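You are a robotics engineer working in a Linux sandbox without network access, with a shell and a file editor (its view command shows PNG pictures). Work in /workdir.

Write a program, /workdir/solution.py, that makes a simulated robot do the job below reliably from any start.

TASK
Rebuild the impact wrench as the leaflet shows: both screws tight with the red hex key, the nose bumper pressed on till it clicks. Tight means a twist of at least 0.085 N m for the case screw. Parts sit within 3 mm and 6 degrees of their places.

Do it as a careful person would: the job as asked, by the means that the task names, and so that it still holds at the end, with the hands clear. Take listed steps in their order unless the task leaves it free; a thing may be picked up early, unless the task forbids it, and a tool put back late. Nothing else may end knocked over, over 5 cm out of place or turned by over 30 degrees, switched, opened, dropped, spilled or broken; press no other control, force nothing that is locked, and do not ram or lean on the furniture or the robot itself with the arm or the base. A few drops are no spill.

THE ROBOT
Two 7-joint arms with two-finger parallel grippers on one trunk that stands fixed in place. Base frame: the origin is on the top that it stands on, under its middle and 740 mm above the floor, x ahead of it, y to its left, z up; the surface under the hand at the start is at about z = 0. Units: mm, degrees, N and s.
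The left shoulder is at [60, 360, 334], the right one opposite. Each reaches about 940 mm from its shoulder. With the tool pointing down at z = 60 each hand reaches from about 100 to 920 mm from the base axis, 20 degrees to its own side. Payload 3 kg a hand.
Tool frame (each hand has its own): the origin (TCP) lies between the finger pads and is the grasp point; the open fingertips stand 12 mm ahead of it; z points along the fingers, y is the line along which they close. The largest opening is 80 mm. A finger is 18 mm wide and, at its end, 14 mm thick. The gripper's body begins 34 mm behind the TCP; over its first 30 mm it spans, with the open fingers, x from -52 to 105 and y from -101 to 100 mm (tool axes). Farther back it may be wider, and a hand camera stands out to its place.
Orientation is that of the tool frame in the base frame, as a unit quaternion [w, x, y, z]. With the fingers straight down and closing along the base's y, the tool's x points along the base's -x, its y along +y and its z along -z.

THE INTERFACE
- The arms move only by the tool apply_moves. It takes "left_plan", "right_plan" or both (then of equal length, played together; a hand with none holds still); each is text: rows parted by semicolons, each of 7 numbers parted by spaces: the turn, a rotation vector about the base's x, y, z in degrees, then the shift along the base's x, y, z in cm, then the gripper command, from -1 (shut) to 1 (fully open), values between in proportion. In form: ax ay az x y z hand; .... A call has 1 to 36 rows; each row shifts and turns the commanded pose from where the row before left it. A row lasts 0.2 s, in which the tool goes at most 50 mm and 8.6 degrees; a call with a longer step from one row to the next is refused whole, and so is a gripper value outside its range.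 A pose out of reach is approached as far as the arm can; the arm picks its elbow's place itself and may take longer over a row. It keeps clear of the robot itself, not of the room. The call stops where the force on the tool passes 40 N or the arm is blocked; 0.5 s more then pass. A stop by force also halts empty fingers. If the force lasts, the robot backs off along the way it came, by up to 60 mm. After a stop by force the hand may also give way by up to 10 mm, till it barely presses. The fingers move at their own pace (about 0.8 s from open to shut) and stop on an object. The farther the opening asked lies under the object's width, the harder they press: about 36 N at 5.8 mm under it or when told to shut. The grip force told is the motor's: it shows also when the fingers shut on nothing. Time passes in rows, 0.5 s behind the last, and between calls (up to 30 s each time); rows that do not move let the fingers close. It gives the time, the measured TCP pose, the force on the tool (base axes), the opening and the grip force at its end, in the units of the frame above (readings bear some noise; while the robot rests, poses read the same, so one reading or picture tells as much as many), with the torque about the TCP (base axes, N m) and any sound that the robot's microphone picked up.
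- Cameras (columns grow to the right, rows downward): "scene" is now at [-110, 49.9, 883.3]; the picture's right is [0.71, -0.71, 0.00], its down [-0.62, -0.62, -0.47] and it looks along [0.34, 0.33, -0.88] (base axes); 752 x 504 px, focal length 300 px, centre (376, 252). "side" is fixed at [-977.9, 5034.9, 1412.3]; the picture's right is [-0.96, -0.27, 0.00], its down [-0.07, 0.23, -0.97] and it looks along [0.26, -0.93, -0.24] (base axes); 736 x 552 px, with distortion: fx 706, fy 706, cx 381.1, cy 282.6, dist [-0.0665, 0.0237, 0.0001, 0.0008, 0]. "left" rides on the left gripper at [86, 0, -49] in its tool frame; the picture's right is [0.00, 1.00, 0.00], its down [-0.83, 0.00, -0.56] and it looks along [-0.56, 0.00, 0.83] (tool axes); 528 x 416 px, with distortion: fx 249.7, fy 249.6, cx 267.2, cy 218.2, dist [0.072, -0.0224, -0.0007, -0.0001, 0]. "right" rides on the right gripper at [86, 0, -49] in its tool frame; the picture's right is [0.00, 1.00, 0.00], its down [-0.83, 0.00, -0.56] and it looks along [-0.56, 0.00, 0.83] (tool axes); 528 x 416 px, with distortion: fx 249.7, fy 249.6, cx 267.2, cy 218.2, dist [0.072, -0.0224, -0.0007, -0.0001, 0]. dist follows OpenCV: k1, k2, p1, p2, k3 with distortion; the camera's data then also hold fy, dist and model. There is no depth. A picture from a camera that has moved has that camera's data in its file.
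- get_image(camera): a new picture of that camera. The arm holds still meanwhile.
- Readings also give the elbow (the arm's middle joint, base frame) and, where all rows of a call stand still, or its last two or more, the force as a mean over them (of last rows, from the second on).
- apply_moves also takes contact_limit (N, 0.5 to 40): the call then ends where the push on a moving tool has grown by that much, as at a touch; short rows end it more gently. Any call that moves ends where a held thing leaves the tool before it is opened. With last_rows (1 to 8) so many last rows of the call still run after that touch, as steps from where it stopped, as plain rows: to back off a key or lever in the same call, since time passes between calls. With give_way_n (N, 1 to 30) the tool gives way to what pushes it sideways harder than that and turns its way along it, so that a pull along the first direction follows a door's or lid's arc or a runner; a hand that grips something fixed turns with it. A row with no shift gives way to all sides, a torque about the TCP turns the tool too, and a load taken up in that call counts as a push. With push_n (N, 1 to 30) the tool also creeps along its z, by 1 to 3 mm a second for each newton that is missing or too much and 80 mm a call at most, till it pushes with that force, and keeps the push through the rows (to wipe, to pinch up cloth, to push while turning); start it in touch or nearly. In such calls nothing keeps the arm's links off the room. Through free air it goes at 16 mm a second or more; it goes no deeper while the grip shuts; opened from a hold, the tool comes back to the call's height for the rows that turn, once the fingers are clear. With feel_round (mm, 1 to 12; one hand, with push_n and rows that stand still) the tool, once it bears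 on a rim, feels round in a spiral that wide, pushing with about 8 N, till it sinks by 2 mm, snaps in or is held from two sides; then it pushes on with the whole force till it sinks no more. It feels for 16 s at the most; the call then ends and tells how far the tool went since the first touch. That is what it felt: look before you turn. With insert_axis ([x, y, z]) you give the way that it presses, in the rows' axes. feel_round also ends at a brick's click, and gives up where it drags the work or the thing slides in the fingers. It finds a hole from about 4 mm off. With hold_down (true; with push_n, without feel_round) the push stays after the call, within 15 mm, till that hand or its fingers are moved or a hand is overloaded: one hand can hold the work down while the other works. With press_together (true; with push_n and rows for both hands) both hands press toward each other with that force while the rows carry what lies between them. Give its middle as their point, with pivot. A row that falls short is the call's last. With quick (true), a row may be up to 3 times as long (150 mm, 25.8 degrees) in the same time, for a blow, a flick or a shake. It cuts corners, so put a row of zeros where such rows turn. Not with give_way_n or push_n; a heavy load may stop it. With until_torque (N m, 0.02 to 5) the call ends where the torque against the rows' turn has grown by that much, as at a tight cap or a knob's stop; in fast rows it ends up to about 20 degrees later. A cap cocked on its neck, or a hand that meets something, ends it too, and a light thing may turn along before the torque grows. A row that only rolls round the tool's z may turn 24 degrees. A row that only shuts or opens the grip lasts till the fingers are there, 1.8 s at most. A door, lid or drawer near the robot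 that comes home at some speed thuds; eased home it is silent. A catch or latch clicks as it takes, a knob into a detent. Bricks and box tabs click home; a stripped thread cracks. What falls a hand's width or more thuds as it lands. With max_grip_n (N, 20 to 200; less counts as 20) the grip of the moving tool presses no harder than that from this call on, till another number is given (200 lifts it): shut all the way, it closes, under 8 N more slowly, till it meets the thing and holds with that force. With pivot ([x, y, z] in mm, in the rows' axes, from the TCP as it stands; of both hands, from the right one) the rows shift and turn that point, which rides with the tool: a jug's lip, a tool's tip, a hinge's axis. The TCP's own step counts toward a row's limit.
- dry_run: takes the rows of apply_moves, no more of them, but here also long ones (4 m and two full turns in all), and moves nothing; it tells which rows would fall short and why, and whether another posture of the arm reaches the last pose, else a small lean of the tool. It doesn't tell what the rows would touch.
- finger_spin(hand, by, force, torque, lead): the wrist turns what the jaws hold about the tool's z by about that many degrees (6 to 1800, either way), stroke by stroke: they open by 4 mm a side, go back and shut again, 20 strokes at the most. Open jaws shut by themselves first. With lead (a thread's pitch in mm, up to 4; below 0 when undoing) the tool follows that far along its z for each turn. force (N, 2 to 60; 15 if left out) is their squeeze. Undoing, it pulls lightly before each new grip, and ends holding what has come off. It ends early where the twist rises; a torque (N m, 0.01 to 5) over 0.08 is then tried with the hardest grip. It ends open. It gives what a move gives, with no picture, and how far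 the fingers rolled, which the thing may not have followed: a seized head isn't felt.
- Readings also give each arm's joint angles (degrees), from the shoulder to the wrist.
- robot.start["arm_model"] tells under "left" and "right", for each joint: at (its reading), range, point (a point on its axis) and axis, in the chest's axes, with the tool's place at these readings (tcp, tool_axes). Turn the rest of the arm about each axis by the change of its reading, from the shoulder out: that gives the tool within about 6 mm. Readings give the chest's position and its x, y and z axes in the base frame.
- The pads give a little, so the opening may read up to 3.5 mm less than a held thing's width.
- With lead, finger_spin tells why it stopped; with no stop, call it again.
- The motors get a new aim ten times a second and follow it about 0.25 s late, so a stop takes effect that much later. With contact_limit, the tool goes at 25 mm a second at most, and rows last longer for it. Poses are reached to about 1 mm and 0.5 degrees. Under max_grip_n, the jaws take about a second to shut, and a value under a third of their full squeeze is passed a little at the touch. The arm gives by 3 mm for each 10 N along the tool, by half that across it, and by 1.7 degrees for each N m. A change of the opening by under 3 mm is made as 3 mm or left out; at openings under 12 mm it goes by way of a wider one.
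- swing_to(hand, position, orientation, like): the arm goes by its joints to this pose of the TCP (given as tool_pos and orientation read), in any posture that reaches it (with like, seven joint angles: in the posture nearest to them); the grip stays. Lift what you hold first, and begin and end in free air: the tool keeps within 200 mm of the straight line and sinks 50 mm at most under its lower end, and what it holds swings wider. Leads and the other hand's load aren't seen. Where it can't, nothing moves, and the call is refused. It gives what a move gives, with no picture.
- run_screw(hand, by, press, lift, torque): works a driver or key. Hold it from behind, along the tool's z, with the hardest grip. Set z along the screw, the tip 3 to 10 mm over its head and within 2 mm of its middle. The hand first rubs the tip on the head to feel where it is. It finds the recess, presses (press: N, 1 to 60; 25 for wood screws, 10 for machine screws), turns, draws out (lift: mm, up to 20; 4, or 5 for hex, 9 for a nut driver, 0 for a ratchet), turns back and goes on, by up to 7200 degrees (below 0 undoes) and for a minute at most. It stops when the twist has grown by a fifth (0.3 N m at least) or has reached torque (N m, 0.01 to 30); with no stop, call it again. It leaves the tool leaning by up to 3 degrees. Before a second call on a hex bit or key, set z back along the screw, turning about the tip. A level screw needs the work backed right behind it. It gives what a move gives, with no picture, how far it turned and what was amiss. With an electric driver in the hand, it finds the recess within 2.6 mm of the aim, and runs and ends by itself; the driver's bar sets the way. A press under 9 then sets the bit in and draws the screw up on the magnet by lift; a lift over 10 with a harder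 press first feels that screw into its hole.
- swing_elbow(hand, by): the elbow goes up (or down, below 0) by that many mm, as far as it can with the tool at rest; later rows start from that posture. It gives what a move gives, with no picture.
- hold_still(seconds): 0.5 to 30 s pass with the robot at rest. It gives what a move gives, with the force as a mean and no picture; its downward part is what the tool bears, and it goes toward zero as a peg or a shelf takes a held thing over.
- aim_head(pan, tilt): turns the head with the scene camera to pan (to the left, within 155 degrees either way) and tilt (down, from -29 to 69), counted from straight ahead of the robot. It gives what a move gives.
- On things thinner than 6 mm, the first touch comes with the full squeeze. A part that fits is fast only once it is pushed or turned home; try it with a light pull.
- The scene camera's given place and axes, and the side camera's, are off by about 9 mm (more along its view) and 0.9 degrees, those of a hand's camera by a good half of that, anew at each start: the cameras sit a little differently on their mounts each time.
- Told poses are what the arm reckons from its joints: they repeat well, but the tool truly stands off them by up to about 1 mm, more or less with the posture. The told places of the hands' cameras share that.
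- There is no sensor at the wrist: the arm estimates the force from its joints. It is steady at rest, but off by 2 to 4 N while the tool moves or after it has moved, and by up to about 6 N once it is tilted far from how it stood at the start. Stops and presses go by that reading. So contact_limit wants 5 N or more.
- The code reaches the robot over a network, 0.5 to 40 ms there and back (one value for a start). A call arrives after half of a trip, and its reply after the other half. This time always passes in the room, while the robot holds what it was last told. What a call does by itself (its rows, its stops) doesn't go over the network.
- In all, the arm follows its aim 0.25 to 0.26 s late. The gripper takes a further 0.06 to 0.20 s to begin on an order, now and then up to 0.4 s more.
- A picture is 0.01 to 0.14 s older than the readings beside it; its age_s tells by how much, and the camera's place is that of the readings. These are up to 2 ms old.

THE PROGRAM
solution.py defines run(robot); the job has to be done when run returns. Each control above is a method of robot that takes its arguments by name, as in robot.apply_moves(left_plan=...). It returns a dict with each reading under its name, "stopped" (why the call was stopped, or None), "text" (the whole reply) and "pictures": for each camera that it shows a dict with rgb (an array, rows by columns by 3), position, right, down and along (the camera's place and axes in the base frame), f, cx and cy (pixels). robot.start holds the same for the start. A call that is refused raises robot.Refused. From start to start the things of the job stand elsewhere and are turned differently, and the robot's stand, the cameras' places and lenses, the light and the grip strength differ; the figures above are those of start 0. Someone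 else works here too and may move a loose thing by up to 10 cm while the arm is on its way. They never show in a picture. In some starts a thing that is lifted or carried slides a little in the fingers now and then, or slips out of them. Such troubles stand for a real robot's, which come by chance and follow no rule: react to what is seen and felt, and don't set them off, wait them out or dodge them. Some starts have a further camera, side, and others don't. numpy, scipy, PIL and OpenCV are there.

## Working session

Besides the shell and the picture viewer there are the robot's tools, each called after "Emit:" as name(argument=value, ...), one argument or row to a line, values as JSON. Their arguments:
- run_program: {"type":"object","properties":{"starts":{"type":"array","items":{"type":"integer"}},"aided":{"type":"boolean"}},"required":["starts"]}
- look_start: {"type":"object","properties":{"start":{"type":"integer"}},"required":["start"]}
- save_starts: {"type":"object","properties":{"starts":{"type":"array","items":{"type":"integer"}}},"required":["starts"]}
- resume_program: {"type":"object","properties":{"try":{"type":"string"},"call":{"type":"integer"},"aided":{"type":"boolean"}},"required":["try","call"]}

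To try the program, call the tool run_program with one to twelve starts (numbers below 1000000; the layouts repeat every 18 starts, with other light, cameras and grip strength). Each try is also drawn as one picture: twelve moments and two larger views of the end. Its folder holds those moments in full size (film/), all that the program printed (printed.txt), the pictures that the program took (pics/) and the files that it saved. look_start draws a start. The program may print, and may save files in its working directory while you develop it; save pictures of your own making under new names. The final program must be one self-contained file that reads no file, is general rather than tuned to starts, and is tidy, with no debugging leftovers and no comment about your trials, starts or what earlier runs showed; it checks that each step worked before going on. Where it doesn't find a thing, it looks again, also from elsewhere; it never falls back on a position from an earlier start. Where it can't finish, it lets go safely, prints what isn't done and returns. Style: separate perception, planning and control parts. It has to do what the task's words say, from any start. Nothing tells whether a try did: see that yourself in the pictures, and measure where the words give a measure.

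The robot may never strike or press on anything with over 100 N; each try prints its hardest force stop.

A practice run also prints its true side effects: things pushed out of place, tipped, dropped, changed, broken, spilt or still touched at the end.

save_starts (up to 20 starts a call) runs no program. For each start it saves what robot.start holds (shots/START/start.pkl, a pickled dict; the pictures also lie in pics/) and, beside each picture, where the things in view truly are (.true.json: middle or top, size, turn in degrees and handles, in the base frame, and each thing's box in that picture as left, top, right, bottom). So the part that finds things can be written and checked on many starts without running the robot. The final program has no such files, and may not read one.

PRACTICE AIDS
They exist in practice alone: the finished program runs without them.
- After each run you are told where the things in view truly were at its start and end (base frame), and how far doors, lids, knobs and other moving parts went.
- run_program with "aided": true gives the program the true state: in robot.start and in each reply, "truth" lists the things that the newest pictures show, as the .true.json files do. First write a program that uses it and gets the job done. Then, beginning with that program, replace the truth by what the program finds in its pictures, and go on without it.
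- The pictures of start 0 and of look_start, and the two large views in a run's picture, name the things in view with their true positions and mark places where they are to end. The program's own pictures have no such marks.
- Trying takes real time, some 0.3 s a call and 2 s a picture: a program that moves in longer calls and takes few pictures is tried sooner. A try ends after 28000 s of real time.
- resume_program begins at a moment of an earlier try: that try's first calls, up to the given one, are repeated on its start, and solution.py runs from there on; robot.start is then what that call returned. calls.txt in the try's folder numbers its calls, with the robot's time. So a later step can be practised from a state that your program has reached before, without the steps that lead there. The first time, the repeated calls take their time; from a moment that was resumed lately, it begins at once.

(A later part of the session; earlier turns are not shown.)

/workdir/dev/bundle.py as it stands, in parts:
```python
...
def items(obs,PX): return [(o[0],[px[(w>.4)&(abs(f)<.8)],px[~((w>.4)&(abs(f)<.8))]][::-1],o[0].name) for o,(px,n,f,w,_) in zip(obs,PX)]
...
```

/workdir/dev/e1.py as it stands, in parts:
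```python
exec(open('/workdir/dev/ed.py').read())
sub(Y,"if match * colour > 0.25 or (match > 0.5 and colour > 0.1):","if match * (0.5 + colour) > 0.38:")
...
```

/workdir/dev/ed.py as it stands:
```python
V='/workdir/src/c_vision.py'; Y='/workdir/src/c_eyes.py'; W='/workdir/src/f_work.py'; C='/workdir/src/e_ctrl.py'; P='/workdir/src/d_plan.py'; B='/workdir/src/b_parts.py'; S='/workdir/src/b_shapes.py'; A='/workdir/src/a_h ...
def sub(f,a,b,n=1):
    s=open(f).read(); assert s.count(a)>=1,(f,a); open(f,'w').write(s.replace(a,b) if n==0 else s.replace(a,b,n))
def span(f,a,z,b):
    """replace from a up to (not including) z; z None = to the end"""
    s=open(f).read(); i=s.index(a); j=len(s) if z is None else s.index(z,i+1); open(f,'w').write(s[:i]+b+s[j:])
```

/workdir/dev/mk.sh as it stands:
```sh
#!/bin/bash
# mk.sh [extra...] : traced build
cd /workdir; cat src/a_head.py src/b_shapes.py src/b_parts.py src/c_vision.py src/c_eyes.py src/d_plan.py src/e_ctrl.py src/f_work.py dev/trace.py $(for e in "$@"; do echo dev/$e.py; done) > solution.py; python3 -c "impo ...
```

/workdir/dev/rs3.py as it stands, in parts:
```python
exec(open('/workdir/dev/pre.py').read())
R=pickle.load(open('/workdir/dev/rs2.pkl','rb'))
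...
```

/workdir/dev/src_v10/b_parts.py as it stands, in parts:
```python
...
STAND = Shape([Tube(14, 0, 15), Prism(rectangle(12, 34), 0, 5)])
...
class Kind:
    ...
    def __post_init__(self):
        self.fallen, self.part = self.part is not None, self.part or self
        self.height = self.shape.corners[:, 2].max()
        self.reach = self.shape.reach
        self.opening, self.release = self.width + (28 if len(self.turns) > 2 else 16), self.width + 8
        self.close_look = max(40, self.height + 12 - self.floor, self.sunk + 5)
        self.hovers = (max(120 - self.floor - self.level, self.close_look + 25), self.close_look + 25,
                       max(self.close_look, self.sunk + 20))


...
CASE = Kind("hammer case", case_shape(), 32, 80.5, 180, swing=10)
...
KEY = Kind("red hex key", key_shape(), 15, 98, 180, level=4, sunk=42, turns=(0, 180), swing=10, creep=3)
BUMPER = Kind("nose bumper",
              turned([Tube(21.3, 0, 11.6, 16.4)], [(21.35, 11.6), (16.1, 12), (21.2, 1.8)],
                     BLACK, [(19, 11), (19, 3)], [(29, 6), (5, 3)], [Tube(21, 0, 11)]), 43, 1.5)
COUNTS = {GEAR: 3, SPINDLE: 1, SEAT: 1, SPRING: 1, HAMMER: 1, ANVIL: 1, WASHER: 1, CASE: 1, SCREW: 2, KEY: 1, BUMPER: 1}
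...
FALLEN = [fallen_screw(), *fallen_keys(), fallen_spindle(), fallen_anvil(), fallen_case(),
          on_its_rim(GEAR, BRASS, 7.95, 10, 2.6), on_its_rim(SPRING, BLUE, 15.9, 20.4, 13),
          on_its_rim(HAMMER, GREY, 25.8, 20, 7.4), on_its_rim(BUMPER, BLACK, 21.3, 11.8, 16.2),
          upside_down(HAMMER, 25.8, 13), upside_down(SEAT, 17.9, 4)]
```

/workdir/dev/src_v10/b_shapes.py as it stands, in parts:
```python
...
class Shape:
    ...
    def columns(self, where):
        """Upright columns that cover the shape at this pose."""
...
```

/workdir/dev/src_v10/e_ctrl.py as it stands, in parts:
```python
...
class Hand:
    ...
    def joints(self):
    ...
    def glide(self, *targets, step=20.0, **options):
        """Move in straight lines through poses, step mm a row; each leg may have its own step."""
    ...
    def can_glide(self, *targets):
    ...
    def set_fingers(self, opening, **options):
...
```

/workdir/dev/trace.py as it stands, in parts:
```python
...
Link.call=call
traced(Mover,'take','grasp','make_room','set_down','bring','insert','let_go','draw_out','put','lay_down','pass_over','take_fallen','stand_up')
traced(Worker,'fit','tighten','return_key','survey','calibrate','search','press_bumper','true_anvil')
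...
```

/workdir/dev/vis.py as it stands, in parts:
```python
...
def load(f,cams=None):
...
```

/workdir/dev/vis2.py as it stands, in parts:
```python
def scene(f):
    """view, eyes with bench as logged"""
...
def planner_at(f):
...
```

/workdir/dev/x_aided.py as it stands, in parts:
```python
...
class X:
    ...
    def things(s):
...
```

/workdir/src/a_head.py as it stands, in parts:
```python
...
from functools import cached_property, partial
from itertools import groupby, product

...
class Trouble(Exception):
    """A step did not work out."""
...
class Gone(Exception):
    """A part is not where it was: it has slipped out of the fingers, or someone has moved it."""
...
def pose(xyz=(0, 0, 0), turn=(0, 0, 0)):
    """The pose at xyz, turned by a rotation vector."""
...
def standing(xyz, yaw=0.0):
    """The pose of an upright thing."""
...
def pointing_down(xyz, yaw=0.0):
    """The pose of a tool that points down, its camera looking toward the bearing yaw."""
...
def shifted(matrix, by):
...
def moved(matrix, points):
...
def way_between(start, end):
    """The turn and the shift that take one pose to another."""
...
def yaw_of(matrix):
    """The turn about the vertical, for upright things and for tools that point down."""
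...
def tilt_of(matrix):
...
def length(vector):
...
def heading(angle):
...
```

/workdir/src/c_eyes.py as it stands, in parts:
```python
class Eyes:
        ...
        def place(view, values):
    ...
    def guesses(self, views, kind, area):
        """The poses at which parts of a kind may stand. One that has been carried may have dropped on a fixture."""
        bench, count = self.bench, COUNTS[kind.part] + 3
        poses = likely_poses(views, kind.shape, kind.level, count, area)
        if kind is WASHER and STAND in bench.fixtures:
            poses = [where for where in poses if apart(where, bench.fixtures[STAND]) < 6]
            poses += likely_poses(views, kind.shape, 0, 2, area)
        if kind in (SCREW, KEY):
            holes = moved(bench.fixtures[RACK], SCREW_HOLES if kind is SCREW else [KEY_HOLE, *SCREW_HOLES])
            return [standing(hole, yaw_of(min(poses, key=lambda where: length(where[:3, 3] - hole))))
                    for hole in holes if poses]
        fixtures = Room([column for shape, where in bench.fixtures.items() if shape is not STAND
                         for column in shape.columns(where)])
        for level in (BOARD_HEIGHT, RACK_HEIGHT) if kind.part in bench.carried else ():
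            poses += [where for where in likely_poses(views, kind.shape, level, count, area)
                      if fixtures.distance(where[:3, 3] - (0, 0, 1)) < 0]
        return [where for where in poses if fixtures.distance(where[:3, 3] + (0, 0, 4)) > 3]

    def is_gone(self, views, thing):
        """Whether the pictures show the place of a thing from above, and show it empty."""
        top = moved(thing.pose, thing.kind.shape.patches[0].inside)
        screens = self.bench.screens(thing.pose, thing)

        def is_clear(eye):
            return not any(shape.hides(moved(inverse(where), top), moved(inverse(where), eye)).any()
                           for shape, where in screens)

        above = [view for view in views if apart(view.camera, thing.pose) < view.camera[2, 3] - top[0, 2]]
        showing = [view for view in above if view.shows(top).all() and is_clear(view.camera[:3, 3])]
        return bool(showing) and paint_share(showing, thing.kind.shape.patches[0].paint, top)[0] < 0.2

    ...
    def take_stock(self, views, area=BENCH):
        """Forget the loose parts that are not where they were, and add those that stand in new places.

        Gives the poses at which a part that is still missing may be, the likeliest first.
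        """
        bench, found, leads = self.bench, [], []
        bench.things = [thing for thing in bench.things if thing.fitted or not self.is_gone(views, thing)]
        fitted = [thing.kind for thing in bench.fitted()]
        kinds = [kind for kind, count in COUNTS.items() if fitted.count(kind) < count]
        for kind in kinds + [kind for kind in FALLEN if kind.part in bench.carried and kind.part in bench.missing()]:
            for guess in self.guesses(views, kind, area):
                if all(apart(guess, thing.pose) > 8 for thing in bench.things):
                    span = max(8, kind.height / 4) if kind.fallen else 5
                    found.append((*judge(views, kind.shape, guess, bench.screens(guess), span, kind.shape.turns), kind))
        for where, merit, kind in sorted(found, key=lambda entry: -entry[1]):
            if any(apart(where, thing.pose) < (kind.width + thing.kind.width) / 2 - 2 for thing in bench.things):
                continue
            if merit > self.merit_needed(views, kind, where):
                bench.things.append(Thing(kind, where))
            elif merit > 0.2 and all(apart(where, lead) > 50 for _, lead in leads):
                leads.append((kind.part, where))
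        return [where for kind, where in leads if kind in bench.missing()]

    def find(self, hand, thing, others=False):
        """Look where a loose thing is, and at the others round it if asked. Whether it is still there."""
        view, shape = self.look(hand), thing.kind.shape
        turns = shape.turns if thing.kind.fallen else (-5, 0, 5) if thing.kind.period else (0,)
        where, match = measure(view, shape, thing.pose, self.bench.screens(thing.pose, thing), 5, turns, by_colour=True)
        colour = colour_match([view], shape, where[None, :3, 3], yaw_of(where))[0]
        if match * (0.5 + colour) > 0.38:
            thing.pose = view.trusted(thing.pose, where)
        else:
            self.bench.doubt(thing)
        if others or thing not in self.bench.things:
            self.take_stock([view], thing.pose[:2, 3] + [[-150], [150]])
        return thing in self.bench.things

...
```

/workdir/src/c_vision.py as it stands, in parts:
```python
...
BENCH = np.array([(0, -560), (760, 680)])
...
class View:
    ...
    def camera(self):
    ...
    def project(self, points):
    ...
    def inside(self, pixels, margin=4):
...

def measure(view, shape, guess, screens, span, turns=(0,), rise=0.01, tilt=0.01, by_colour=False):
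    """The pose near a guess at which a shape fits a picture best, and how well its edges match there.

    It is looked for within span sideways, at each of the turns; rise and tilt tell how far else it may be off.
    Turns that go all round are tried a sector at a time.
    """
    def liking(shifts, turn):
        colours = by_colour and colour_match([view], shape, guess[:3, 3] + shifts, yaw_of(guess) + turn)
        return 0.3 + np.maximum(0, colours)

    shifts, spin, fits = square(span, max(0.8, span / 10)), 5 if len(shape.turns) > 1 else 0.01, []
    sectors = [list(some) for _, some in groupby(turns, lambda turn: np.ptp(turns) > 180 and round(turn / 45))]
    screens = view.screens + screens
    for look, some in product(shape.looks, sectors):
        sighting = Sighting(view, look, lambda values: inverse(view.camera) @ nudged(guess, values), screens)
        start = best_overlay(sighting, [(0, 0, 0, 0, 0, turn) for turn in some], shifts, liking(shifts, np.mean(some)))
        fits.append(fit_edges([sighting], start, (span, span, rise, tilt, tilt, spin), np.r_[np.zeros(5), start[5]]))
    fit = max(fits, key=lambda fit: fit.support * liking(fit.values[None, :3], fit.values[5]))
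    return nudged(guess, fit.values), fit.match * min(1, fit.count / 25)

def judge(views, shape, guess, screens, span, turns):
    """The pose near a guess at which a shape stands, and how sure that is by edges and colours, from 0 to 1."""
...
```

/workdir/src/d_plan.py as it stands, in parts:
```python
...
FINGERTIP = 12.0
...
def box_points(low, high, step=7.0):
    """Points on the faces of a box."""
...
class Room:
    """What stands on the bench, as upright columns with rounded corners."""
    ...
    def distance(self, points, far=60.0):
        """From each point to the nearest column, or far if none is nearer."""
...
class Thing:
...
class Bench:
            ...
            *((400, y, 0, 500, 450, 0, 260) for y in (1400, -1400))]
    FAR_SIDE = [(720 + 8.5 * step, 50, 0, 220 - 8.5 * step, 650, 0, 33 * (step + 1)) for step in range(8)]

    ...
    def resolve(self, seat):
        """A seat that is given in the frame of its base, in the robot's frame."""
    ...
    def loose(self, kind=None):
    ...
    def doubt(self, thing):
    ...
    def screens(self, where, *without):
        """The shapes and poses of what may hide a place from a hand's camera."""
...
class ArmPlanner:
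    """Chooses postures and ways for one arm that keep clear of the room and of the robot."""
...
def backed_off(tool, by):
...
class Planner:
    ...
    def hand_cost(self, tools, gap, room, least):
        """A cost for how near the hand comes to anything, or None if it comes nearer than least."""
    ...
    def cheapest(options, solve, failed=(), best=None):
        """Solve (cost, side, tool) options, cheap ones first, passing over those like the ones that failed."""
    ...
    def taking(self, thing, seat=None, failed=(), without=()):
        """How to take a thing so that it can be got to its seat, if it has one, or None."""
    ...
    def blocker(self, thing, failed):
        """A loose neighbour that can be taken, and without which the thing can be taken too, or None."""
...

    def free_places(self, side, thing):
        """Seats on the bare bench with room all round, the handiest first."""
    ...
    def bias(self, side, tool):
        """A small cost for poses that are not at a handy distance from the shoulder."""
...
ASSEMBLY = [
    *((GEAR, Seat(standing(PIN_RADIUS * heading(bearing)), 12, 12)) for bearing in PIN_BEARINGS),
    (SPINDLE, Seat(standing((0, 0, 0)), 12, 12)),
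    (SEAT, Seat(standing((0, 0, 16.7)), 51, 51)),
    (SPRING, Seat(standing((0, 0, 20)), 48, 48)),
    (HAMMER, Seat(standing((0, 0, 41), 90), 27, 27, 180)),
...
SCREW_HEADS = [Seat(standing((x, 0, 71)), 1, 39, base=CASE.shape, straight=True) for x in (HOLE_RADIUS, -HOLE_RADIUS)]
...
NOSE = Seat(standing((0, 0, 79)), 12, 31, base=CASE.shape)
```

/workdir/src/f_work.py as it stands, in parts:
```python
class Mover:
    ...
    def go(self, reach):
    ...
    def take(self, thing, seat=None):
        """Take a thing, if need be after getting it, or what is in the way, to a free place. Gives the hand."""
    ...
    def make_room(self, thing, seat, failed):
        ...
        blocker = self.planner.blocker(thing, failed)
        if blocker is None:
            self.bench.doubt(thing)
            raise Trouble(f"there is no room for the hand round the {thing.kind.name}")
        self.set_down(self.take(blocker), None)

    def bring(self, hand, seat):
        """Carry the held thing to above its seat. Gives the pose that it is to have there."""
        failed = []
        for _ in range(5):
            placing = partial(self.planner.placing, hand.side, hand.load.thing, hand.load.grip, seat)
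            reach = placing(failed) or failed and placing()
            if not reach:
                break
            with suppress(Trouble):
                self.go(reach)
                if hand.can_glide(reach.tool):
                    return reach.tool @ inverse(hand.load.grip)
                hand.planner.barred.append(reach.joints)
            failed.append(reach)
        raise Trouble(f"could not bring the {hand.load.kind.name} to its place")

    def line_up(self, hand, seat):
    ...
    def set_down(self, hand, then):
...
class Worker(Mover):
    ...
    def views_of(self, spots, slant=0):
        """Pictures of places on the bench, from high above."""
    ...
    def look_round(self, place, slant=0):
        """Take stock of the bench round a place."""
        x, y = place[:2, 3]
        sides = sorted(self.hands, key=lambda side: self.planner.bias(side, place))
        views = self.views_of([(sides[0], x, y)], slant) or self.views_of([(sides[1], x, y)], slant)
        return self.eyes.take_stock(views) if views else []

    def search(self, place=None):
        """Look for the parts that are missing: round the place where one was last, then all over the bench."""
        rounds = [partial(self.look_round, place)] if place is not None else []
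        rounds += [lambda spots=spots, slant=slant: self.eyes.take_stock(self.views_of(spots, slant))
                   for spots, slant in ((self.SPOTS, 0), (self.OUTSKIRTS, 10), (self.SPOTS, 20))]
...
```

```bash
cd /workdir && cat > /tmp/e3.py <<'EOF'
exec(open('/workdir/dev/ed.py').read())
sub(Y,'''                    span = max(8, kind.height / 4) if kind.fallen else 5
                    found.append((*judge(views, kind.shape, guess, bench.screens(guess), span, kind.shape.turns), kind))
''','''                    where, merit = judge(views, kind.shape, guess, bench.screens(guess), kind.span, kind.shape.turns)
                    found.append((where, merit, kind))
''')
sub(Y,'''        where, match = measure(view, shape, thing.pose, self.bench.screens(thing.pose, thing), 5, turns, by_colour=True)
''','''        screens = self.bench.screens(thing.pose, thing)
        where, match = measure(view, shape, thing.pose, screens, thing.kind.span, turns, by_colour=True)
''')
sub(B,'''        self.reach = self.shape.reach
''','''        self.reach = self.shape.reach
        self.span = max(8, self.height / 4) if self.fallen else 5
''')
EOF
python3 /tmp/e3.py; cat > /tmp/t6.py <<'EOF'
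exec(open('/workdir/dev/pre.py').read())
new=measure
s=open('/workdir/dev/src_v10/c_vision.py').read(); exec(s[s.index('def measure(view'):s.index('def judge(')]); old=measure
import collections; cnt=collections.Counter()
for f in sorted(glob.glob('/workdir/runs/0[345][0-9]*/*find*.pkl')):
    if f.split('/')[3][:3] not in ('037','038','041','043','044','051'): continue
    try: d=pickle.load(open(f,'rb'))
    except Exception: continue
    if not any(n.startswith('fallen') for n,p,_ in d['things']): continue
    v,E,H=scene(f)
    for th in E.bench.things:
        if th.kind.fallen and length(v.camera[:3,3]-th.pose[:3,3])<300 and v.inside(v.project(th.pose[:3,3]),30):
            sc=E.bench.screens(th.pose,th); sh=th.kind.shape
            a,ma=old(v,sh,th.pose,sc,5,sh.turns,by_colour=True); b,mb=new(v,sh,th.pose,sc,th.kind.span,sh.turns,by_colour=True)
            w=way_between(a,b); cnt[th.kind.name]+=1
            if length(w[3:])>1.5 or length(w[:3])>3:
                T=[(t['centre'],t['yaw']) for t in d.get('truth',[]) if t['name']==th.kind.part.name]
                mid=lambda p:moved(p@sh.rest,(0,0,th.kind.part.height/2)).round(1)
                print(f[14:],th.kind.name,'old %.2f'%ma,mid(a),round(yaw_of(a)),'new %.2f'%mb,mid(b),round(yaw_of(b)),T)
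print(cnt)
EOF
python3 /tmp/t6.py 2>&1 | cut -c1-230
```

```text
037_start63/0245_find_hammer.pkl fallen striking hammer old 0.19 [196.6   1.3  25.5] -12 new 0.18 [186.1   9.6  25.5] -17 [([193.0, 3.0, 13.0], -167.0)]
041_start92/0590_find_hammer.pkl fallen striking hammer old 0.14 [150.6 668.2  25.5] 83 new 0.15 [149.3 669.7  25.5] 82 [([294.0, 210.0, 26.0], 90.0)]
041_start92/0808_find_hammer.pkl fallen striking hammer old 0.14 [149.4 668.5  25.5] 83 new 0.14 [157.3 668.9  25.5] 82 [([294.0, 210.0, 26.0], 90.0)]
043_start93/0124_find_gear.pkl fallen planet gear old 0.44 [429.6 449.4   7.9] 4 new 0.48 [429.7 448.4   7.9] 1 [([299.0, 0.0, 75.0], -31.0), ([434.0, 449.0, 9.0], 90.0)]
043_start93/0276_find_hammer.pkl fallen striking hammer old 0.43 [ 439.3 -446.    25.5] 132 new 0.43 [ 442.8 -444.8   25.5] 136 [([444.0, -452.0, 26.0], -135.0)]
043_start93/0303_find_hammer.pkl fallen striking hammer old 0.18 [ 498.3 -415.7   25.5] 7 new 0.24 [ 493.3 -418.4   25.5] -9 [([501.0, -420.0, 13.0], -102.0)]
044_start94/0203_find_spring.pkl fallen hammer spring old 0.47 [ 466.2 -312.5   15.7] 9 new 0.58 [ 462.8 -313.3   15.7] 1 [([464.0, -314.0, 16.0], -89.0)]
044_start95/0397_find_spring.pkl fallen hammer spring old 0.61 [320.9 250.3  15.7] 43 new 0.61 [321.6 250.9  15.7] 48 [([321.0, 251.0, 16.0], 137.0)]
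051_start122/0490_find_key.pkl fallen red hex key old 0.19 [331.6 164.6   7.3] -13 new 0.16 [332.7 170.6   7.3] -13 [([334.0, 172.0, 8.0], -118.0)]
051_start122/0689_find_key.pkl fallen red hex key old 0.26 [ 325.7 -100.8    7.3] 32 new 0.29 [ 321.4 -103.6    7.3] 32 [([298.0, -119.0, 8.0], 122.0)]
051_start122/0747_find_key.pkl fallen red hex key old 0.27 [ 323.1 -102.8    7.3] 31 new 0.28 [ 321.5 -103.5    7.3] 32 [([298.0, -119.0, 8.0], 122.0)]
051_start123/0521_find_key.pkl fallen red hex key old 0.51 [ -17.9 -161.3    7.3] 24 new 0.68 [ -19.4 -162.     7.3] 24 [([-18.0, -162.0, 8.0], 114.0)]
051_start137/0510_find_key.pkl fallen red hex key old 0.13 [404.9 -13.6   7.3] -17 new 0.11 [393.2 -10.2   7.3] -11 [([410.0, -17.0, 58.0], 78.0)]
051_start137/0512_find_key.pkl fallen red hex key old 0.13 [406.9 -17.    7.3] -5 new 0.15 [409.9 -17.8   7.3] -5 [([410.0, -17.0, 58.0], 78.0)]
051_start137/0568_find_key.pkl fallen red hex key old 0.28 [232.1  83.8   7.3] 126 new 0.26 [234.2  85.6   7.3] 129 [([252.0, 56.0, 8.0], -144.0)]
051_start137/0578_find_key.pkl fallen red hex key old 0.24 [229.6  90.8   7.3] 123 new 0.21 [235.1  92.3   7.3] 123 [([252.0, 56.0, 8.0], -144.0)]
051_start139/0452_find_key.pkl fallen red hex key old 0.42 [260.4 100.8   7.3] 90 new 0.23 [262.  112.6   7.3] 88 [([260.0, 83.0, 8.0], -180.0)]
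051_start139/0454_find_key.pkl fallen red hex key old 0.37 [262.7 100.3   7.3] 90 new 0.28 [262.9 114.    7.3] 90 [([260.0, 83.0, 8.0], -180.0)]
051_start139/0544_find_key.pkl fallen red hex key old 0.25 [263.1  93.1   7.3] 87 new 0.37 [261.5  92.7   7.3] 89 [([261.0, 66.0, 8.0], 179.0)]
051_start139/0546_find_key.pkl fallen red hex key old 0.28 [262.4  92.    7.3] 88 new 0.29 [261.6  94.7   7.3] 89 [([261.0, 66.0, 8.0], 179.0)]
Counter({'fallen red hex key': 125, 'fallen case screw': 20, 'fallen square drive anvil': 13, 'fallen striking hammer': 9, 'fallen hammer spring': 8, 'fallen ring gear spindle': 6, 'fallen planet gear': 3, 'fallen hammer case': 2}
```

```bash
cd /workdir && cat > /tmp/e4.py <<'EOF'
exec(open('/workdir/dev/ed.py').read())
sub(P,'''    def free_places(self, side, thing):''','''    def shoves(self, thing):
        """The shifts along the bench that give a thing more room and do not jam it, the best first."""
        room = Room([*self.bench.room(thing).columns, *ArmPlanner.PEDESTALS.columns])
        corners, foot = moved(thing.pose, thing.kind.shape.corners), thing.pose[:3, 3]

        def crowding(shift):
            return 0.15 * length((foot + shift)[:2] - BENCH.mean(0)) - room.distance(foot + shift, 130)

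        def jams(shift):
            return room.distance(corners + np.linspace(0, shift, 12)[:, None]).min() < room.distance(corners, 3).min() - 3

        shifts = [by * heading(yaw_of(thing.pose) + bearing) for by in (60, 120) for bearing in range(0, 360, 30)]
        return sorted((shift for shift in shifts if crowding(shift) < crowding(0) and not jams(shift)), key=crowding)

    def shoving(self, thing, shift):
        """How to get the shut fingers behind a thing to push it by a shift, or None."""
        room, others, way, options = self.bench.room(), self.bench.room(thing), shift / length(shift), []
        line = thing.pose[:3, 3] + (0, 0, max(1.5, thing.kind.height - 35)) - np.arange(120)[:, None] * way
        behind = line[np.argmax(Room(thing.kind.shape.columns(thing.pose)).distance(line) > 26)]
        for yaw, lean in product(range(0, 360, 30), (0, 20, 40, -20, -40)):
            tips = pointing_down(behind + (0, 0, 9 * abs(heading(lean)[1])), yaw) @ pose(turn=(0, -lean, 0))
            tool = backed_off(tips, FINGERTIP)
            start = self.hand_cost([backed_off(tool, by) for by in (0, 35, 70)], 0, room, 3)
            slide = start is not None and self.hand_cost([shifted(tool, by) for by in np.linspace(0, shift, 8)], 0, others, 3)
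            if start is not None and slide is not None:
                options += [(slide + abs(lean) / 2 + self.bias(side, tool), side, tool) for side in self.hands]
        return self.cheapest(options, lambda side, tool: self.reach(side, tool, [backed_off(tool, by) for by in (120, 80)],
                                                                    room, [shifted(tool, shift)]))

    def free_places(self, side, thing):''')
sub(W,'''        if blocker is None:
            self.bench.doubt(thing)
            raise Trouble(f"there is no room for the hand round the {thing.kind.name}")
        self.set_down(self.take(blocker), None)
''','''        if blocker is None:
            return self.shove(thing)
        self.set_down(self.take(blocker), None)

    def shove(self, thing):
        """Push a thing that no hand can get round to where it has more room. It then has to be found again."""
        plans = ((shift, self.planner.shoving(thing, shift)) for shift in self.planner.shoves(thing))
        for shift, reach in islice((plan for plan in plans if plan[1]), 3):
            hand, end = self.hands[reach.side], shifted(reach.tool, shift)
            self.go(reach)
            hand.set_fingers(0)
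            if hand.can_glide(reach.tool, end):
                self.bench.doubt(thing)
                self.bench.carried.add(thing.kind.part)
                if not hand.glide(reach.tool, step=5, contact_limit=8)["stopped"]:
                    hand.glide(end, step=5, contact_limit=12)
                hand.glide(backed_off(hand.pose, 70), step=10)
                raise Gone(thing.kind, shifted(thing.pose, shift))
        self.bench.doubt(thing)
        raise Trouble(f"there is no room for the hand round the {thing.kind.name}")
''')
sub(A,'from itertools import groupby, product','from itertools import groupby, islice, product')
EOF
python3 /tmp/e4.py; cat > /tmp/t7.py <<'EOF'
exec(open('/workdir/dev/pre.py').read())
f=glob.glob('/workdir/runs/052_start128/0489*.pkl')[0]
Pl,Bn,v,H=planner_at(f)
FC=[k for k in FALLEN if k.part is CASE][0]
th=Thing(FC,standing((155,447,0),-50)); Bn.things.append(th)
t=time.time(); print(Pl.taking(th),time.time()-t)
for sh in Pl.shoves(th):
    t=time.time(); r=Pl.shoving(th,sh); print(sh,r and (r.side,round(r.cost),r.tool[:3,3],round(yaw_of(r.tool)),round(tilt_of(r.tool)),r.joints.round()),'%.1fs'%(time.time()-t))
EOF
python3 /tmp/t7.py
```

```text
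None 0.03337717056274414
[112.76 -41.04   0.  ] None 0.1s
[118.18  20.84   0.  ] None 0.1s
[91.93 77.13  0.  ] None 0.1s
[ 41.04 112.76   0.  ] None 0.1s
[-20.84 118.18   0.  ] None 0.1s
[ 77.13 -91.93   0.  ] ('left', 86, array([112.58, 508.84,  41.21]), -120, 140, array([  15.,  -36.,  -87.,  156.,  -34.,   78., -154.])) 0.2s
[45.96 38.57  0.  ] None 0.1s
[59.09 10.42  0.  ] None 0.1s
[20.52 56.38  0.  ] None 0.1s
[ 56.38 -20.52   0.  ] None 0.1s
[-77.13  91.93   0.  ] ('left', 74, array([207.96, 395.7 ,  41.21]), -150, 140, array([ -77.,  -11.,   57.,  160.,   14.,   67., -184.])) 0.2s
[-10.42  59.09   0.  ] None 0.1s
[ 38.57 -45.96   0.  ] ('left', 68, array([112.58, 508.84,  41.21]), -120, 140, array([ -48.,   -5.,  -17.,  159.,   -5.,   66., -181.])) 0.2s
[-38.57  45.96   0.  ] ('left', 68, array([207.96, 395.7 ,  41.21]), -150, 140, array([ -39.,   -6.,   16.,  160.,    7.,   66., -178.])) 0.2s
```

```bash
cd /workdir && cat > dev/sh1.py <<'EOF'
exec(open('/workdir/dev/pre.py').read())
from multiprocessing import Pool
def one(a):
    ki,seed=a; rng=np.random.default_rng(seed); kind=(FALLEN+list(COUNTS))[ki]
    f=sorted(glob.glob('/workdir/runs/052_start%d/*_find_%s.pkl'%(rng.choice([125,126,127,129]),{'key':'key','screw':'screw'}.get(kind.name.split()[-1],kind.name.split()[-1]))))[0]
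    Pl,Bn,v,H=planner_at(f)
    own=Bn.loose(kind.part)
    if own: Bn.things.remove(own[0])
    seat=Bn.resolve(SCREW_HEADS[0] if kind.part is KEY else NOSE if kind.part is BUMPER else [s for k,s in ASSEMBLY if k is kind.part][-1])
    room=Room([*Bn.room().columns,*[(60,y,0,0,0,80,141) for y in (360,-360)],(0,0,0,0,0,45,100)])
    while True:
        th=Thing(kind,standing((rng.uniform(60,560),rng.uniform(-480,560),0),rng.uniform(0,360)))
        pts=np.concatenate([box_points(s.corners().min(0),s.corners().max(0),5) for s in kind.shape.solids]) if kind.fallen else kind.shape.corners
        if 0<room.distance(moved(th.pose,pts)).min(): break
    Bn.things.append(th); p0=th.pose[:2,3].round(); y0=round(yaw_of(th.pose)); hist=''
    for k in range(4):
        if Pl.taking(th,seat): return kind.name,hist+'T',p0,y0
        if Pl.taking(th): return kind.name,hist+'m',p0,y0
        if Pl.blocker(th,[]): return kind.name,hist+'b',p0,y0
        for sh in Pl.shoves(th):
            if Pl.shoving(th,sh): th.pose=shifted(th.pose,sh*(1-14/length(sh))); hist+='s'; break
        else: return kind.name,hist+'FAIL',p0,y0
    return kind.name,hist+'LOOP',p0,y0
import collections
ALL=FALLEN+list(COUNTS)
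with Pool(os.cpu_count()) as p:
  for ki in map(int,sys.argv[2:]):
    t=time.time(); R=p.map(one,[(ki,s) for s in range(int(sys.argv[1]))])
    print(ki,R[0][0],dict(collections.Counter(r[1] for r in R)),'%.0fs'%(time.time()-t)); print('    ',[(r[1],*map(int,r[2]),r[3]) for r in R if r[1][-1] in 'LP'][:14],flush=True)
EOF
nproc; OMP_NUM_THREADS=1 timeout 550 python3 dev/sh1.py 150 6 1 0 5
```

```text
2
6 fallen hammer case {'T': 111, 'sssFAIL': 1, 'ssT': 2, 'ssFAIL': 1, 'm': 22, 'sm': 7, 'sT': 5, 'sFAIL': 1} 172s
     [('sssFAIL', 107, -30, 172), ('ssFAIL', 533, -283, 65), ('sFAIL', 89, -219, -125)]
```

```bash
cd /workdir && OMP_NUM_THREADS=1 timeout 560 python3 dev/sh1.py 60 1 0 2
```

```text
1 fallen red hex key {'m': 3, 'T': 56, 'FAIL': 1} 165s
     [('FAIL', 177, -410, -103)]
0 fallen case screw {'m': 2, 'T': 51, 'FAIL': 7} 163s
     [('FAIL', 178, 353, -150), ('FAIL', 554, -149, -76), ('FAIL', 164, 382, 54), ('FAIL', 275, -382, 125), ('FAIL', 160, -388, -125), ('FAIL', 177, -410, -103), ('FAIL', 125, -458, 142)]
2 fallen red hex key {'m': 2, 'T': 49, 'sT': 6, 'ssT': 2, 'FAIL': 1} 70s
     [('FAIL', 177, -410, -103)]
```

```bash
cd /workdir && cat dev/res.py; cat dev/x_tip.py | head -40; sed -n 262,272p runs/052_start128/calls.txt | cut -c1-150
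```

```text
# res.py pkl first_step [last_step]: writes dev/x_res.py, a run() that starts from the logged state
import sys,glob,pickle,base64
d=pickle.load(open(glob.glob('/workdir/runs/'+sys.argv[1]+'*.pkl')[0],'rb'))
s=base64.b64encode(pickle.dumps({k:d[k] for k in('things','held','fixtures','cams')})).decode()
open('/workdir/dev/x_res.py','w').write('''
import base64
_D=pickle.loads(base64.b64decode(%r))
def _restore(w):
    for s,(o,wood) in _D['cams'].items(): w.eyes.cameras[s].offset=o; w.eyes.cameras[s].wood=wood
    w.bench.fixtures={globals()[n]:p for n,p in _D['fixtures'].items()}
    w.bench.things=[Thing(KINDS[n],p,f) for n,p,f in _D['things']]
    for s,(n,g,p) in _D['held'].items(): w.hands[s].load=Load(Thing(KINDS[n],p),inverse(g)); w.hands[s].opening=0
    STATE['y0']=round(w.bench.plate[1,3]/50)*50
_steps=Worker.steps
Worker.steps=lambda w:(_restore(w),_steps(w)[%s:%s])[1]
'''%(s,sys.argv[2],sys.argv[3] if len(sys.argv)>3 else ''))

# development: lay each listed kind on its side once, before it is fitted
_todo=[SPRING,ANVIL,CASE,BUMPER]
_bring=Mover.bring
def bring(self,hand,seat):
    k=hand.load.kind
    if k in _todo and (k not in (GEAR,SPRING,BUMPER) or tilt_of(hand.load.grip)<140) and hand.load.thing.pose is not None and seat.base is not RACK:
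        _todo.remove(k); room=self.bench.room(); g=hand.load.grip; tools=[]
        for s in self.planner.free_places(hand.side,hand.load.thing)[:3]:
            for yaw in range(0,360,45):
                t=pointing_down((*s.pose[:2,3],0),yaw)@pose(turn=(0,{GEAR:-28,SPRING:-35,BUMPER:-43}.get(k,80),0))
                low=min(moved(t,hand_points(k.opening))[:,2].min(),moved(t@inverse(g),k.shape.corners)[:,2].min())
                tools.append((0,hand.side,raised(t,1.5-low)))
        reach=self.planner.cheapest([o for o in tools if self.planner.hand_cost([o[2]],k.opening,room,12) is not None],lambda s,t:self.planner.reach(s,t,[raised(t,100)],room),())
        if reach:
            self.go(reach); hand.glide(reach.tool); hand.load=None; hand.set_fingers(k.opening); hand.glide(raised(hand.pose,110)); log('TIPPED',k.name)
            raise Gone(k,hand.pose)
    return _bring(self,hand,seat)
Mover.bring=bring

_taking=Planner.taking
def taking(self,thing,seat=None,failed=(),without=()):
    if thing.kind in _todo and thing.kind in (GEAR,SPRING,BUMPER):
        room=self.bench.room(thing)
        r=self.cheapest([o for o in self.grips(thing,room,True) if abs(180-tilt_of(o[2])-45)<1],lambda s,t:self.reach(s,t,[backed_off(t,b) for b in thing.kind.hovers],room,after=[raised(t,20)]),failed)
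        if r: return r
    return _taking(self,thing,seat,failed,without)
Planner.taking=taking
262 336.3 s dry_run
263 340.0 s apply_moves
264 340.9 s swing_to
265 342.2 s swing_to
266 343.5 s apply_moves
267 345.0 s swing_to
268 346.3 s apply_moves
269 346.3 s get_image
270 351.0 s swing_to
271 353.8 s swing_to
272 355.9 s swing_to
```

```bash
cd /workdir && cat > /tmp/e5.py <<'EOF'
exec(open('/workdir/dev/ed.py').read())
span(W,'''        x, y = place[:2, 3]
        sides''','    def search(','''        sides = sorted(self.hands, key=lambda side: self.planner.bias(side, place))
        for slant, side in product((slant, 25, 40), sides):
            views = self.views_of([(side, *place[:2, 3])], slant)
            if views:
                return self.eyes.take_stock(views)
        return []

''')
sub(Y,'''        fixtures = Room([column for shape, where in bench.fixtures.items() if shape is not STAND
                         for column in shape.columns(where)])
''','''        fixtures = Room(bench.ROBOT_FEET + [column for shape, where in bench.fixtures.items() if shape is not STAND
                                            for column in shape.columns(where)])
''')
sub(P,'''    FAR_SIDE = [''','''    ROBOT_FEET = [(0, 0, 0, 0, 0, 45, 100), (60, 360, 0, 0, 0, 72, 141), (60, -360, 0, 0, 0, 72, 141)]
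    FAR_SIDE = [''')
sub(T,"'take','grasp',","'take','shove','grasp',")
EOF
python3 /tmp/e5.py; sed -i "s/    STATE\['y0'\]=round/    w.bench.carried={t.kind for t in w.bench.fitted()}|set(w.bench.missing()); STATE['y0']=round/" dev/res.py; python3 dev/res.py 052_start128/0269 9 11 && bash dev/mk.sh x_res x_cut; python3 dev/unused.py
```

```text
['__post_init__'] 2543 ['            return room.distance(corners + np.linspace(0, shift, 12)[:, None]).min() < room.distance(corners, 3).min() - 3', '            slide = start is not None and self.hand_cost([shifted(tool, by) for by in np.linspace(0, shift, 8)], 0, others, 3)', '        return self.cheapest(options, lambda side, tool: self.reach(side, tool, [backed_off(tool, by) for by in (120, 80)],']
```

Emit:
resume_program(
  try="052_start128",
  call=269,
  aided=true,
)

```text
start 128: the program ran to its end; ended at 970 s after 350 calls; force stops 0; side effects: none; picture: runs/053_start128/film.png
truly, at the start (base frame, mm): planet gear middle [488.0, 207.0, 5.0], turned 170.0 degrees; planet gear middle [204.0, -68.0, 5.0], turned -76.0 degrees; planet gear middle [524.0, 251.0, 5.0], turned -5.0 degrees; ring gear spindle middle [336.0, 144.0, 34.0], turned -145.0 degrees; spring seat middle [157.0, 127.0, 6.0], turned 157.0 degrees; hammer spring middle [102.0, 217.0, 11.0], turned -16.0 degrees; striking hammer middle [296.0, 279.0, 13.0], turned 177.0 degrees; square drive anvil middle [506.0, 84.0, 25.0], turned 147.0 degrees; thrust washer middle [290.0, -125.0, 14.0], turned -90.0 degrees; hammer case middle [379.0, -139.0, 46.0], turned -172.0 degrees; case screw middle [225.0, -185.0, 40.0], turned -90.0 degrees; nose bumper middle [349.0, -284.0, 6.0], turned -13.0 degrees; leaflet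 middle [648.0, -86.0, 133.0], turned -91.0 degrees; red hex key middle [225.0, -310.0, 62.0], turned 0.0 degrees
truly, at the end (base frame, mm): planet gear middle [278.0, 12.0, 75.0], turned 35.0 degrees; planet gear middle [298.0, 0.0, 75.0], turned -121.0 degrees; ring gear spindle middle [284.0, 1.0, 104.0], turned 141.0 degrees; spring seat middle [284.0, 1.0, 92.0], turned 157.0 degrees; hammer spring middle [285.0, 1.0, 100.0], turned -37.0 degrees; striking hammer middle [284.0, 2.0, 125.0], turned -89.0 degrees; square drive anvil middle [284.0, 1.0, 155.0], turned 92.0 degrees; thrust washer middle [284.0, 2.0, 140.0], turned 32.0 degrees; hammer case middle [284.0, 0.0, 116.0], turned -90.0 degrees; case screw middle [225.0, -185.0, 40.0], turned -90.0 degrees; case screw middle [225.0, -235.0, 40.0], turned -90.0 degrees; nose bumper middle [349.0, -284.0, 6.0], turned -13.0 degrees; red hex key middle [225.0, -310.0, 62.0], turned 0.0 degrees; leaflet middle [648.0, -86.0, 133.0], turned -91.0 degrees
t538 #111 Trouble the hammer case is not to be seen
t659 #171 Gone the fallen hammer case does not stay where it is meant to be
t699 #191 Gone the fallen hammer case does not stay where it is meant to be
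t737 #205 Gone the fallen hammer case does not stay where it is meant to be
t781 #225 Gone the fallen hammer case does not stay where it is meant to be
t818 #242 Gone the fallen hammer case does not stay where it is meant to be
t878 #286 Gone the fallen hammer case does not stay where it is meant to be
t915 #313 Gone the fallen hammer case does not stay where it is meant to be
```

```bash
cd /workdir && bash dev/lg.sh 053 340 920 170 | grep -v -e WAY -e LEVEL -e 'gap 79.9 $' -e 'gap 80 $' | head -120
```

```text
352 #3 r <290.1 -124.3 132.4 y89.9 t0.3> F [1 0.6 0.4] gap 52.2 
352 M thrust washer m0.86 [0.1 -1.2 0 0 0 0 ] err[0.5 -0.3 -0.5] yaw0 tilt0
359 #5 r <290.7 -124.9 60.3 y89.8 t0.6> F [1.1 1.7 1.4] gap 52.2 
359 M thrust washer m0.71 [0.2 -0.4 0 0 0 0 ] err[0.7 -0.7 -0.5] yaw0 tilt0
361 #8 r <290.8 -125.5 20.5 y90 t0.3> F [0.6 0.3 1 ] gap 52.2 {cl: 8} 
362 #9 r <290.7 -125.6 20.3 y90 t0.3> F [0.5 0.5 1.1] gap 35.1 
363 #10 r <290.5 -125.8 28.5 y90 t0.3> F [0.9 -0.5 0.7] gap 35.1 
364 #12 r <290.4 -126.1 128.7 y90 t0.3> F [0 0.3 -0.2] gap 35.1 
369 #14 r <284.3 2.2 211.3 y-148.3 t0.5> F [1 0.6 0.9] gap 35.1 
370 grip m0.60 [-0.2 -0.1 -0.2 -0.1 -0.1 0 ] err[0.8 0.2 0.2] yaw0 tilt0
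370 M square drive anvil m0.47 [0.3 0.3 -0.4 0 0 -0.2] err[0.2 -0.4 0.1] yaw0 tilt0
372 #18 r <284.4 1.7 194 y-148.3 t0.5> F [0.2 0.6 0.6] gap 35.1 
372 grip m0.62 [-0.3 -0.1 -0.2 -0.1 0.2 0 ] err[0.5 0.8 0.1] yaw0 tilt0
372 M square drive anvil m0.48 [0.5 0.6 -0.3 0 0 -0.2] err[0.5 -0.1 0.2] yaw0 tilt0
373 #20 r <284.5 1.6 192 y-148.3 t0.1> F [0.2 0.9 0.3] gap 35.1 
373 MISS washer r 1.56 tool -0.27 -1.53 grip -0.83 0.39 tilt 0
378 #21 r <285.2 2.3 150 y-148.3 t0.1> F [0 0.3 1.2] gap 35.1 {cl: 6} T
379 #22 r <285.2 2.2 150 y-148.3 t0.1> F [-0.4 0.6 0.9] gap 44 
380 #23 r <285.2 1.7 164.7 y-148.3 t0.1> F [-0.1 0.5 1.1] gap 44 
381 #25 r <284.6 1.6 217.5 y-148.3 t0.1> F [0.9 1.3 0.8] gap 44 
381 M thrust washer m0.73 [0.5 0.2 0.5 -0.4 0.6 0 ] err[1.5 0.5 0.5] yaw0 tilt0
381 > fit hammer case seat<0 0 0 y90 t0>
381 M hammer case m0.00 [0 0 0 0 0 -8.] err[127.1 -447.3 84.5] yaw43 tilt90
391 M hammer case m0.26 [3.4 -0.9 -0.1 -2.4 -0.6 9.6] err[129.8 -446.2 84.4] yaw61 tilt90
396 M hammer case m0.27 [-2.1 -2.7 -0.4 0.1 -0.6 5.9] err[124.6 -450 84.1] yaw57 tilt90
396 > search
400 #36 l <422.2 437.9 251.3 y60.2 t34.1> F [0.1 -1.5 -0.8] gap 79.5 
466 LEADS [<143.1 443 0 y29.7 t0>]
476 LEADS [<175.7 451.5 0 y-76.8 t0>]
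521 LEADS [<235.5 675.2 0 y-133.8 t0>]
538 LEADS [<137.7 451.9 0 y54.4 t0>]
538 > fit hammer case seat<0 0 0 y90 t0>
538 M hammer case m0.00 [0 0 0 0 0 -8.] err[127.1 -447.3 84.5] yaw43 tilt90
547 M hammer case m0.20 [-3.1 -1.7 0 1.9 0.7 0.5] err[124.6 -450.5 84.4] yaw52 tilt90
552 M hammer case m0.27 [3.3 0.9 0.1 -0.1 -1.7 -2.3] err[129.1 -446.2 84.6] yaw49 tilt90
552 > search
583 LEADS [<169.9 456.1 0 y-42.7 t0>]
594 LEADS [<144.2 459.3 0 y131 t0>]
633 STOCK + case<155.2 447.1 0 y-50.7 t0> 
633 > make_room case<155.2 447.1 0 y-50.7 t0> seat<284.1 0.7 70 y90.1 t0> []
633 > shove case<155.2 447.1 0 y-50.7 t0>
647 #167 l <152 576.3 133.4 y-120.1 t40.2> F [-0.7 1.3 0.6] gap 0 
653 #169 l <114.9 509.2 40.8 y-120 t39.8> F [-1.3 1.1 1.1] gap 0 {cl: 8} 
657 #170 l <162.6 447.8 41.1 y-120 t39.9> F [-1.1 1.9 0.1] gap 0 {cl: 12} left hand out of reach, approached as far as the arm can: row 17 (row 17: the arm would meet the
659 #171 l <185.7 487.2 94.2 y-120 t39.8> F [-1 -1 -1.5] gap 0 
659 !! shove Gone('the fallen hammer case does not stay where it is meant to be')
659 !! make_room Gone('the fallen hammer case does not stay where it is meant to be')
660 #173 l <185.1 486.9 142.1 y-120 t39.7> F [-0.3 1.4 -2.2] gap 0 
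660 > search <231.2 354.3 0 y-50.7 t0>
675 STOCK + case<183.6 393.7 0 y-68.2 t0> 
675 > fit hammer case seat<0 0 0 y90 t0>
675 > make_room case<183.6 393.7 0 y-68.2 t0> seat<284.1 0.7 70 y90.1 t0> []
675 > shove case<183.6 393.7 0 y-68.2 t0>
688 #187 r <246.3 279.1 133.1 y150 t40> F [-0.1 0.6 -0.1] gap 0 
693 #189 r <179.6 317.4 41.4 y150.1 t40> F [0.2 0.1 0.2] gap 0 {cl: 8} 
696 #190 r <189 377.2 42.2 y150.1 t40> F [0.1 0.3 -0.4] gap 0 {cl: 12} 
698 #191 r <227.8 354.3 96.7 y150 t40> F [0 0.3 0.7] gap 0 
698 !! shove Gone('the fallen hammer case does not stay where it is meant to be')
698 !! make_room Gone('the fallen hammer case does not stay where it is meant to be')
699 #193 r <227.3 354.1 141.7 y149.9 t39.9> F [1.5 0.3 0.4] gap 0 
699 > search <192.2 453.1 0 y-68.2 t0>
713 STOCK + case<185.9 435.2 0 y-63 t0> 
713 > fit hammer case seat<0 0 0 y90 t0>
713 > make_room case<185.9 435.2 0 y-63 t0> seat<284.1 0.7 70 y90.1 t0> []
713 > shove case<185.9 435.2 0 y-63 t0>
724 #201 l <195.5 572.7 133.3 y-120.2 t40.2> F [-1.6 -0.4 1 ] gap 0 
730 #203 l <158.1 505.7 40.8 y-119.9 t39.8> F [-1 0.7 0.2] gap 0 {cl: 8} 
735 #204 l <213 399.9 41.3 y-119.7 t39.9> F [-0.6 2.4 -0.1] gap 0 {cl: 12} 
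737 #205 l <235.8 439.6 94.4 y-119.9 t39.8> F [-1.5 1.2 -0.8] gap 0 
737 !! shove Gone('the fallen hammer case does not stay where it is meant to be')
737 !! make_room Gone('the fallen hammer case does not stay where it is meant to be')
738 #207 l <235.9 438.9 142 y-119.9 t39.8> F [-0.3 0.6 -1.6] gap 0 
738 > search <240.5 328.4 0 y-63 t0>
750 #213 r <284.3 328.6 250.4 y0 t34.3> F [1.3 1.4 0.5] gap 79.5 
750 STOCK + case<199.3 355.3 0 y-109.8 t0> 
750 > fit hammer case seat<0 0 0 y90 t0>
750 > make_room case<199.3 355.3 0 y-109.8 t0> seat<284.1 0.7 70 y90.1 t0> []
750 > shove case<199.3 355.3 0 y-109.8 t0>
767 #221 l <258 478.2 133.8 y-149.7 t39.9> F [-1.2 0.2 -0.4] gap 0 
773 #223 l <190.7 440.9 40.5 y-150.2 t40.2> F [-0.2 1.5 1.5] gap 0 {cl: 8} 
778 #224 l <213.3 323.8 41 y-150.2 t40> F [0.4 2.3 -1.2] gap 0 {cl: 12} 
780 #225 l <252.5 346.3 95.3 y-150.4 t39.9> F [-2.6 -0.3 -0.7] gap 0 
780 !! shove Gone('the fallen hammer case does not stay where it is meant to be')
780 !! make_room Gone('the fallen hammer case does not stay where it is meant to be')
781 #227 l <251.8 346.3 141.5 y-150.2 t39.9> F [0.2 -0.4 -1.7] gap 0 
781 > search <220.5 237.2 0 y-109.8 t0>
794 STOCK + case<181.5 290.6 0 y-141 t0> 
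794 > fit hammer case seat<0 0 0 y90 t0>
794 > make_room case<181.5 290.6 0 y-141 t0> seat<284.1 0.7 70 y90.1 t0> []
794 > shove case<181.5 290.6 0 y-141 t0>
805 #238 r <168 171.7 132.7 y120 t40> F [-0.8 0.4 0.6] gap 0 
810 #240 r <129.2 238.9 41.3 y120 t40> F [-1.2 1.5 1.1] gap 0 {cl: 8} 
815 #241 r <223.6 313.4 41.6 y120 t40> F [-1.1 0 0.6] gap 0 {cl: 12} 
817 #242 r <245.6 274 95.1 y120 t40> F [-1.2 0.8 0.5] gap 0 
817 !! shove Gone('the fallen hammer case does not stay where it is meant to be')
817 !! make_room Gone('the fallen hammer case does not stay where it is meant to be')
819 #244 r <245.4 274 141.7 y119.9 t39.9> F [-0.9 0.3 -0.1] gap 0 
819 > search <274.8 366.1 0 y-141 t0>
824 #246 r <274.6 322.8 250.4 y-89.8 t34.1> F [-2.2 0.5 0.7] gap 79.5 
824 STOCK + case<270.9 353.2 0 y-148.2 t0> 
824 > fit hammer case seat<0 0 0 y90 t0>
824 > make_room case<270.9 353.2 0 y-148.2 t0> seat<284.1 0.7 70 y90.1 t0> []
824 > grasp case<270.9 353.2 0 y-148.2 t0> Reach(right <233.1 329.7 31 y-148.2 t0> hover101 c21 q[56 45 25 86 -22 54 -124.])
830 #250 r <232.7 329.5 131.4 y-148.3 t0.2> F [0.9 0.6 0.8] gap 47.7 
830 M fixture m0.53 [-0.4 -0.5 0 0 0 -0.4] <270.5 352.8 0 y-148.5 t0>
833 #252 r <232.2 330.2 85.6 y-148.3 t0.2> F [0.3 -0.1 1.2] gap 47.7 
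833 M fixture m0.43 [0 -0.1 0 0 0 0.3] <270.5 352.6 0 y-148.2 t0>
836 #255 r <232.5 328.7 31.5 y-148.3 t0.2> F [0.8 1 2.1] gap 47.7 {cl: 8} 
838 #256 r <232.4 328.6 31.4 y-148.3 t0.2> F [0.8 0.8 2.3] gap 31.4 
838 #257 r <232.5 328.6 35.8 y-148.3 t0.2> F [0.9 0.9 -0.3] gap 31.4 
840 #259 r <232.4 328 150.3 y-148.3 t0.1> F [1 1.3 -1.2] gap 31.4 
840 > set_down right seat<284.1 0.7 70 y90.1 t0>
840 > put right seat<290 210 0 y0 t0>
847 #261 r <312.8 249.2 153.4 y60.4 t0.3> F [0.9 1.4 -0.9] gap 31.4 
848 grip m0.08 [0 0 -0.1 0 0 0 ] 
851 #265 r <312.5 248.8 42.3 y60.1 t0.3> F [0 1 0.7] gap 31.4 
851 grip m0.06 [-0.1 0 0.1 0 0 0.1] 
852 #267 r <312.6 249.1 39.9 y60.1 t0.3> F [0.5 1.5 1.3] gap 31.4 
855 #268 r <312.6 249.2 31.9 y59.6 t0.2> F [0.2 1.3 -0.6] gap 31.4 {cl: 6} T
856 #269 r <312.7 249.3 31.9 y59.6 t0.2> F [0.5 1.3 1.1] gap 39.6 
```

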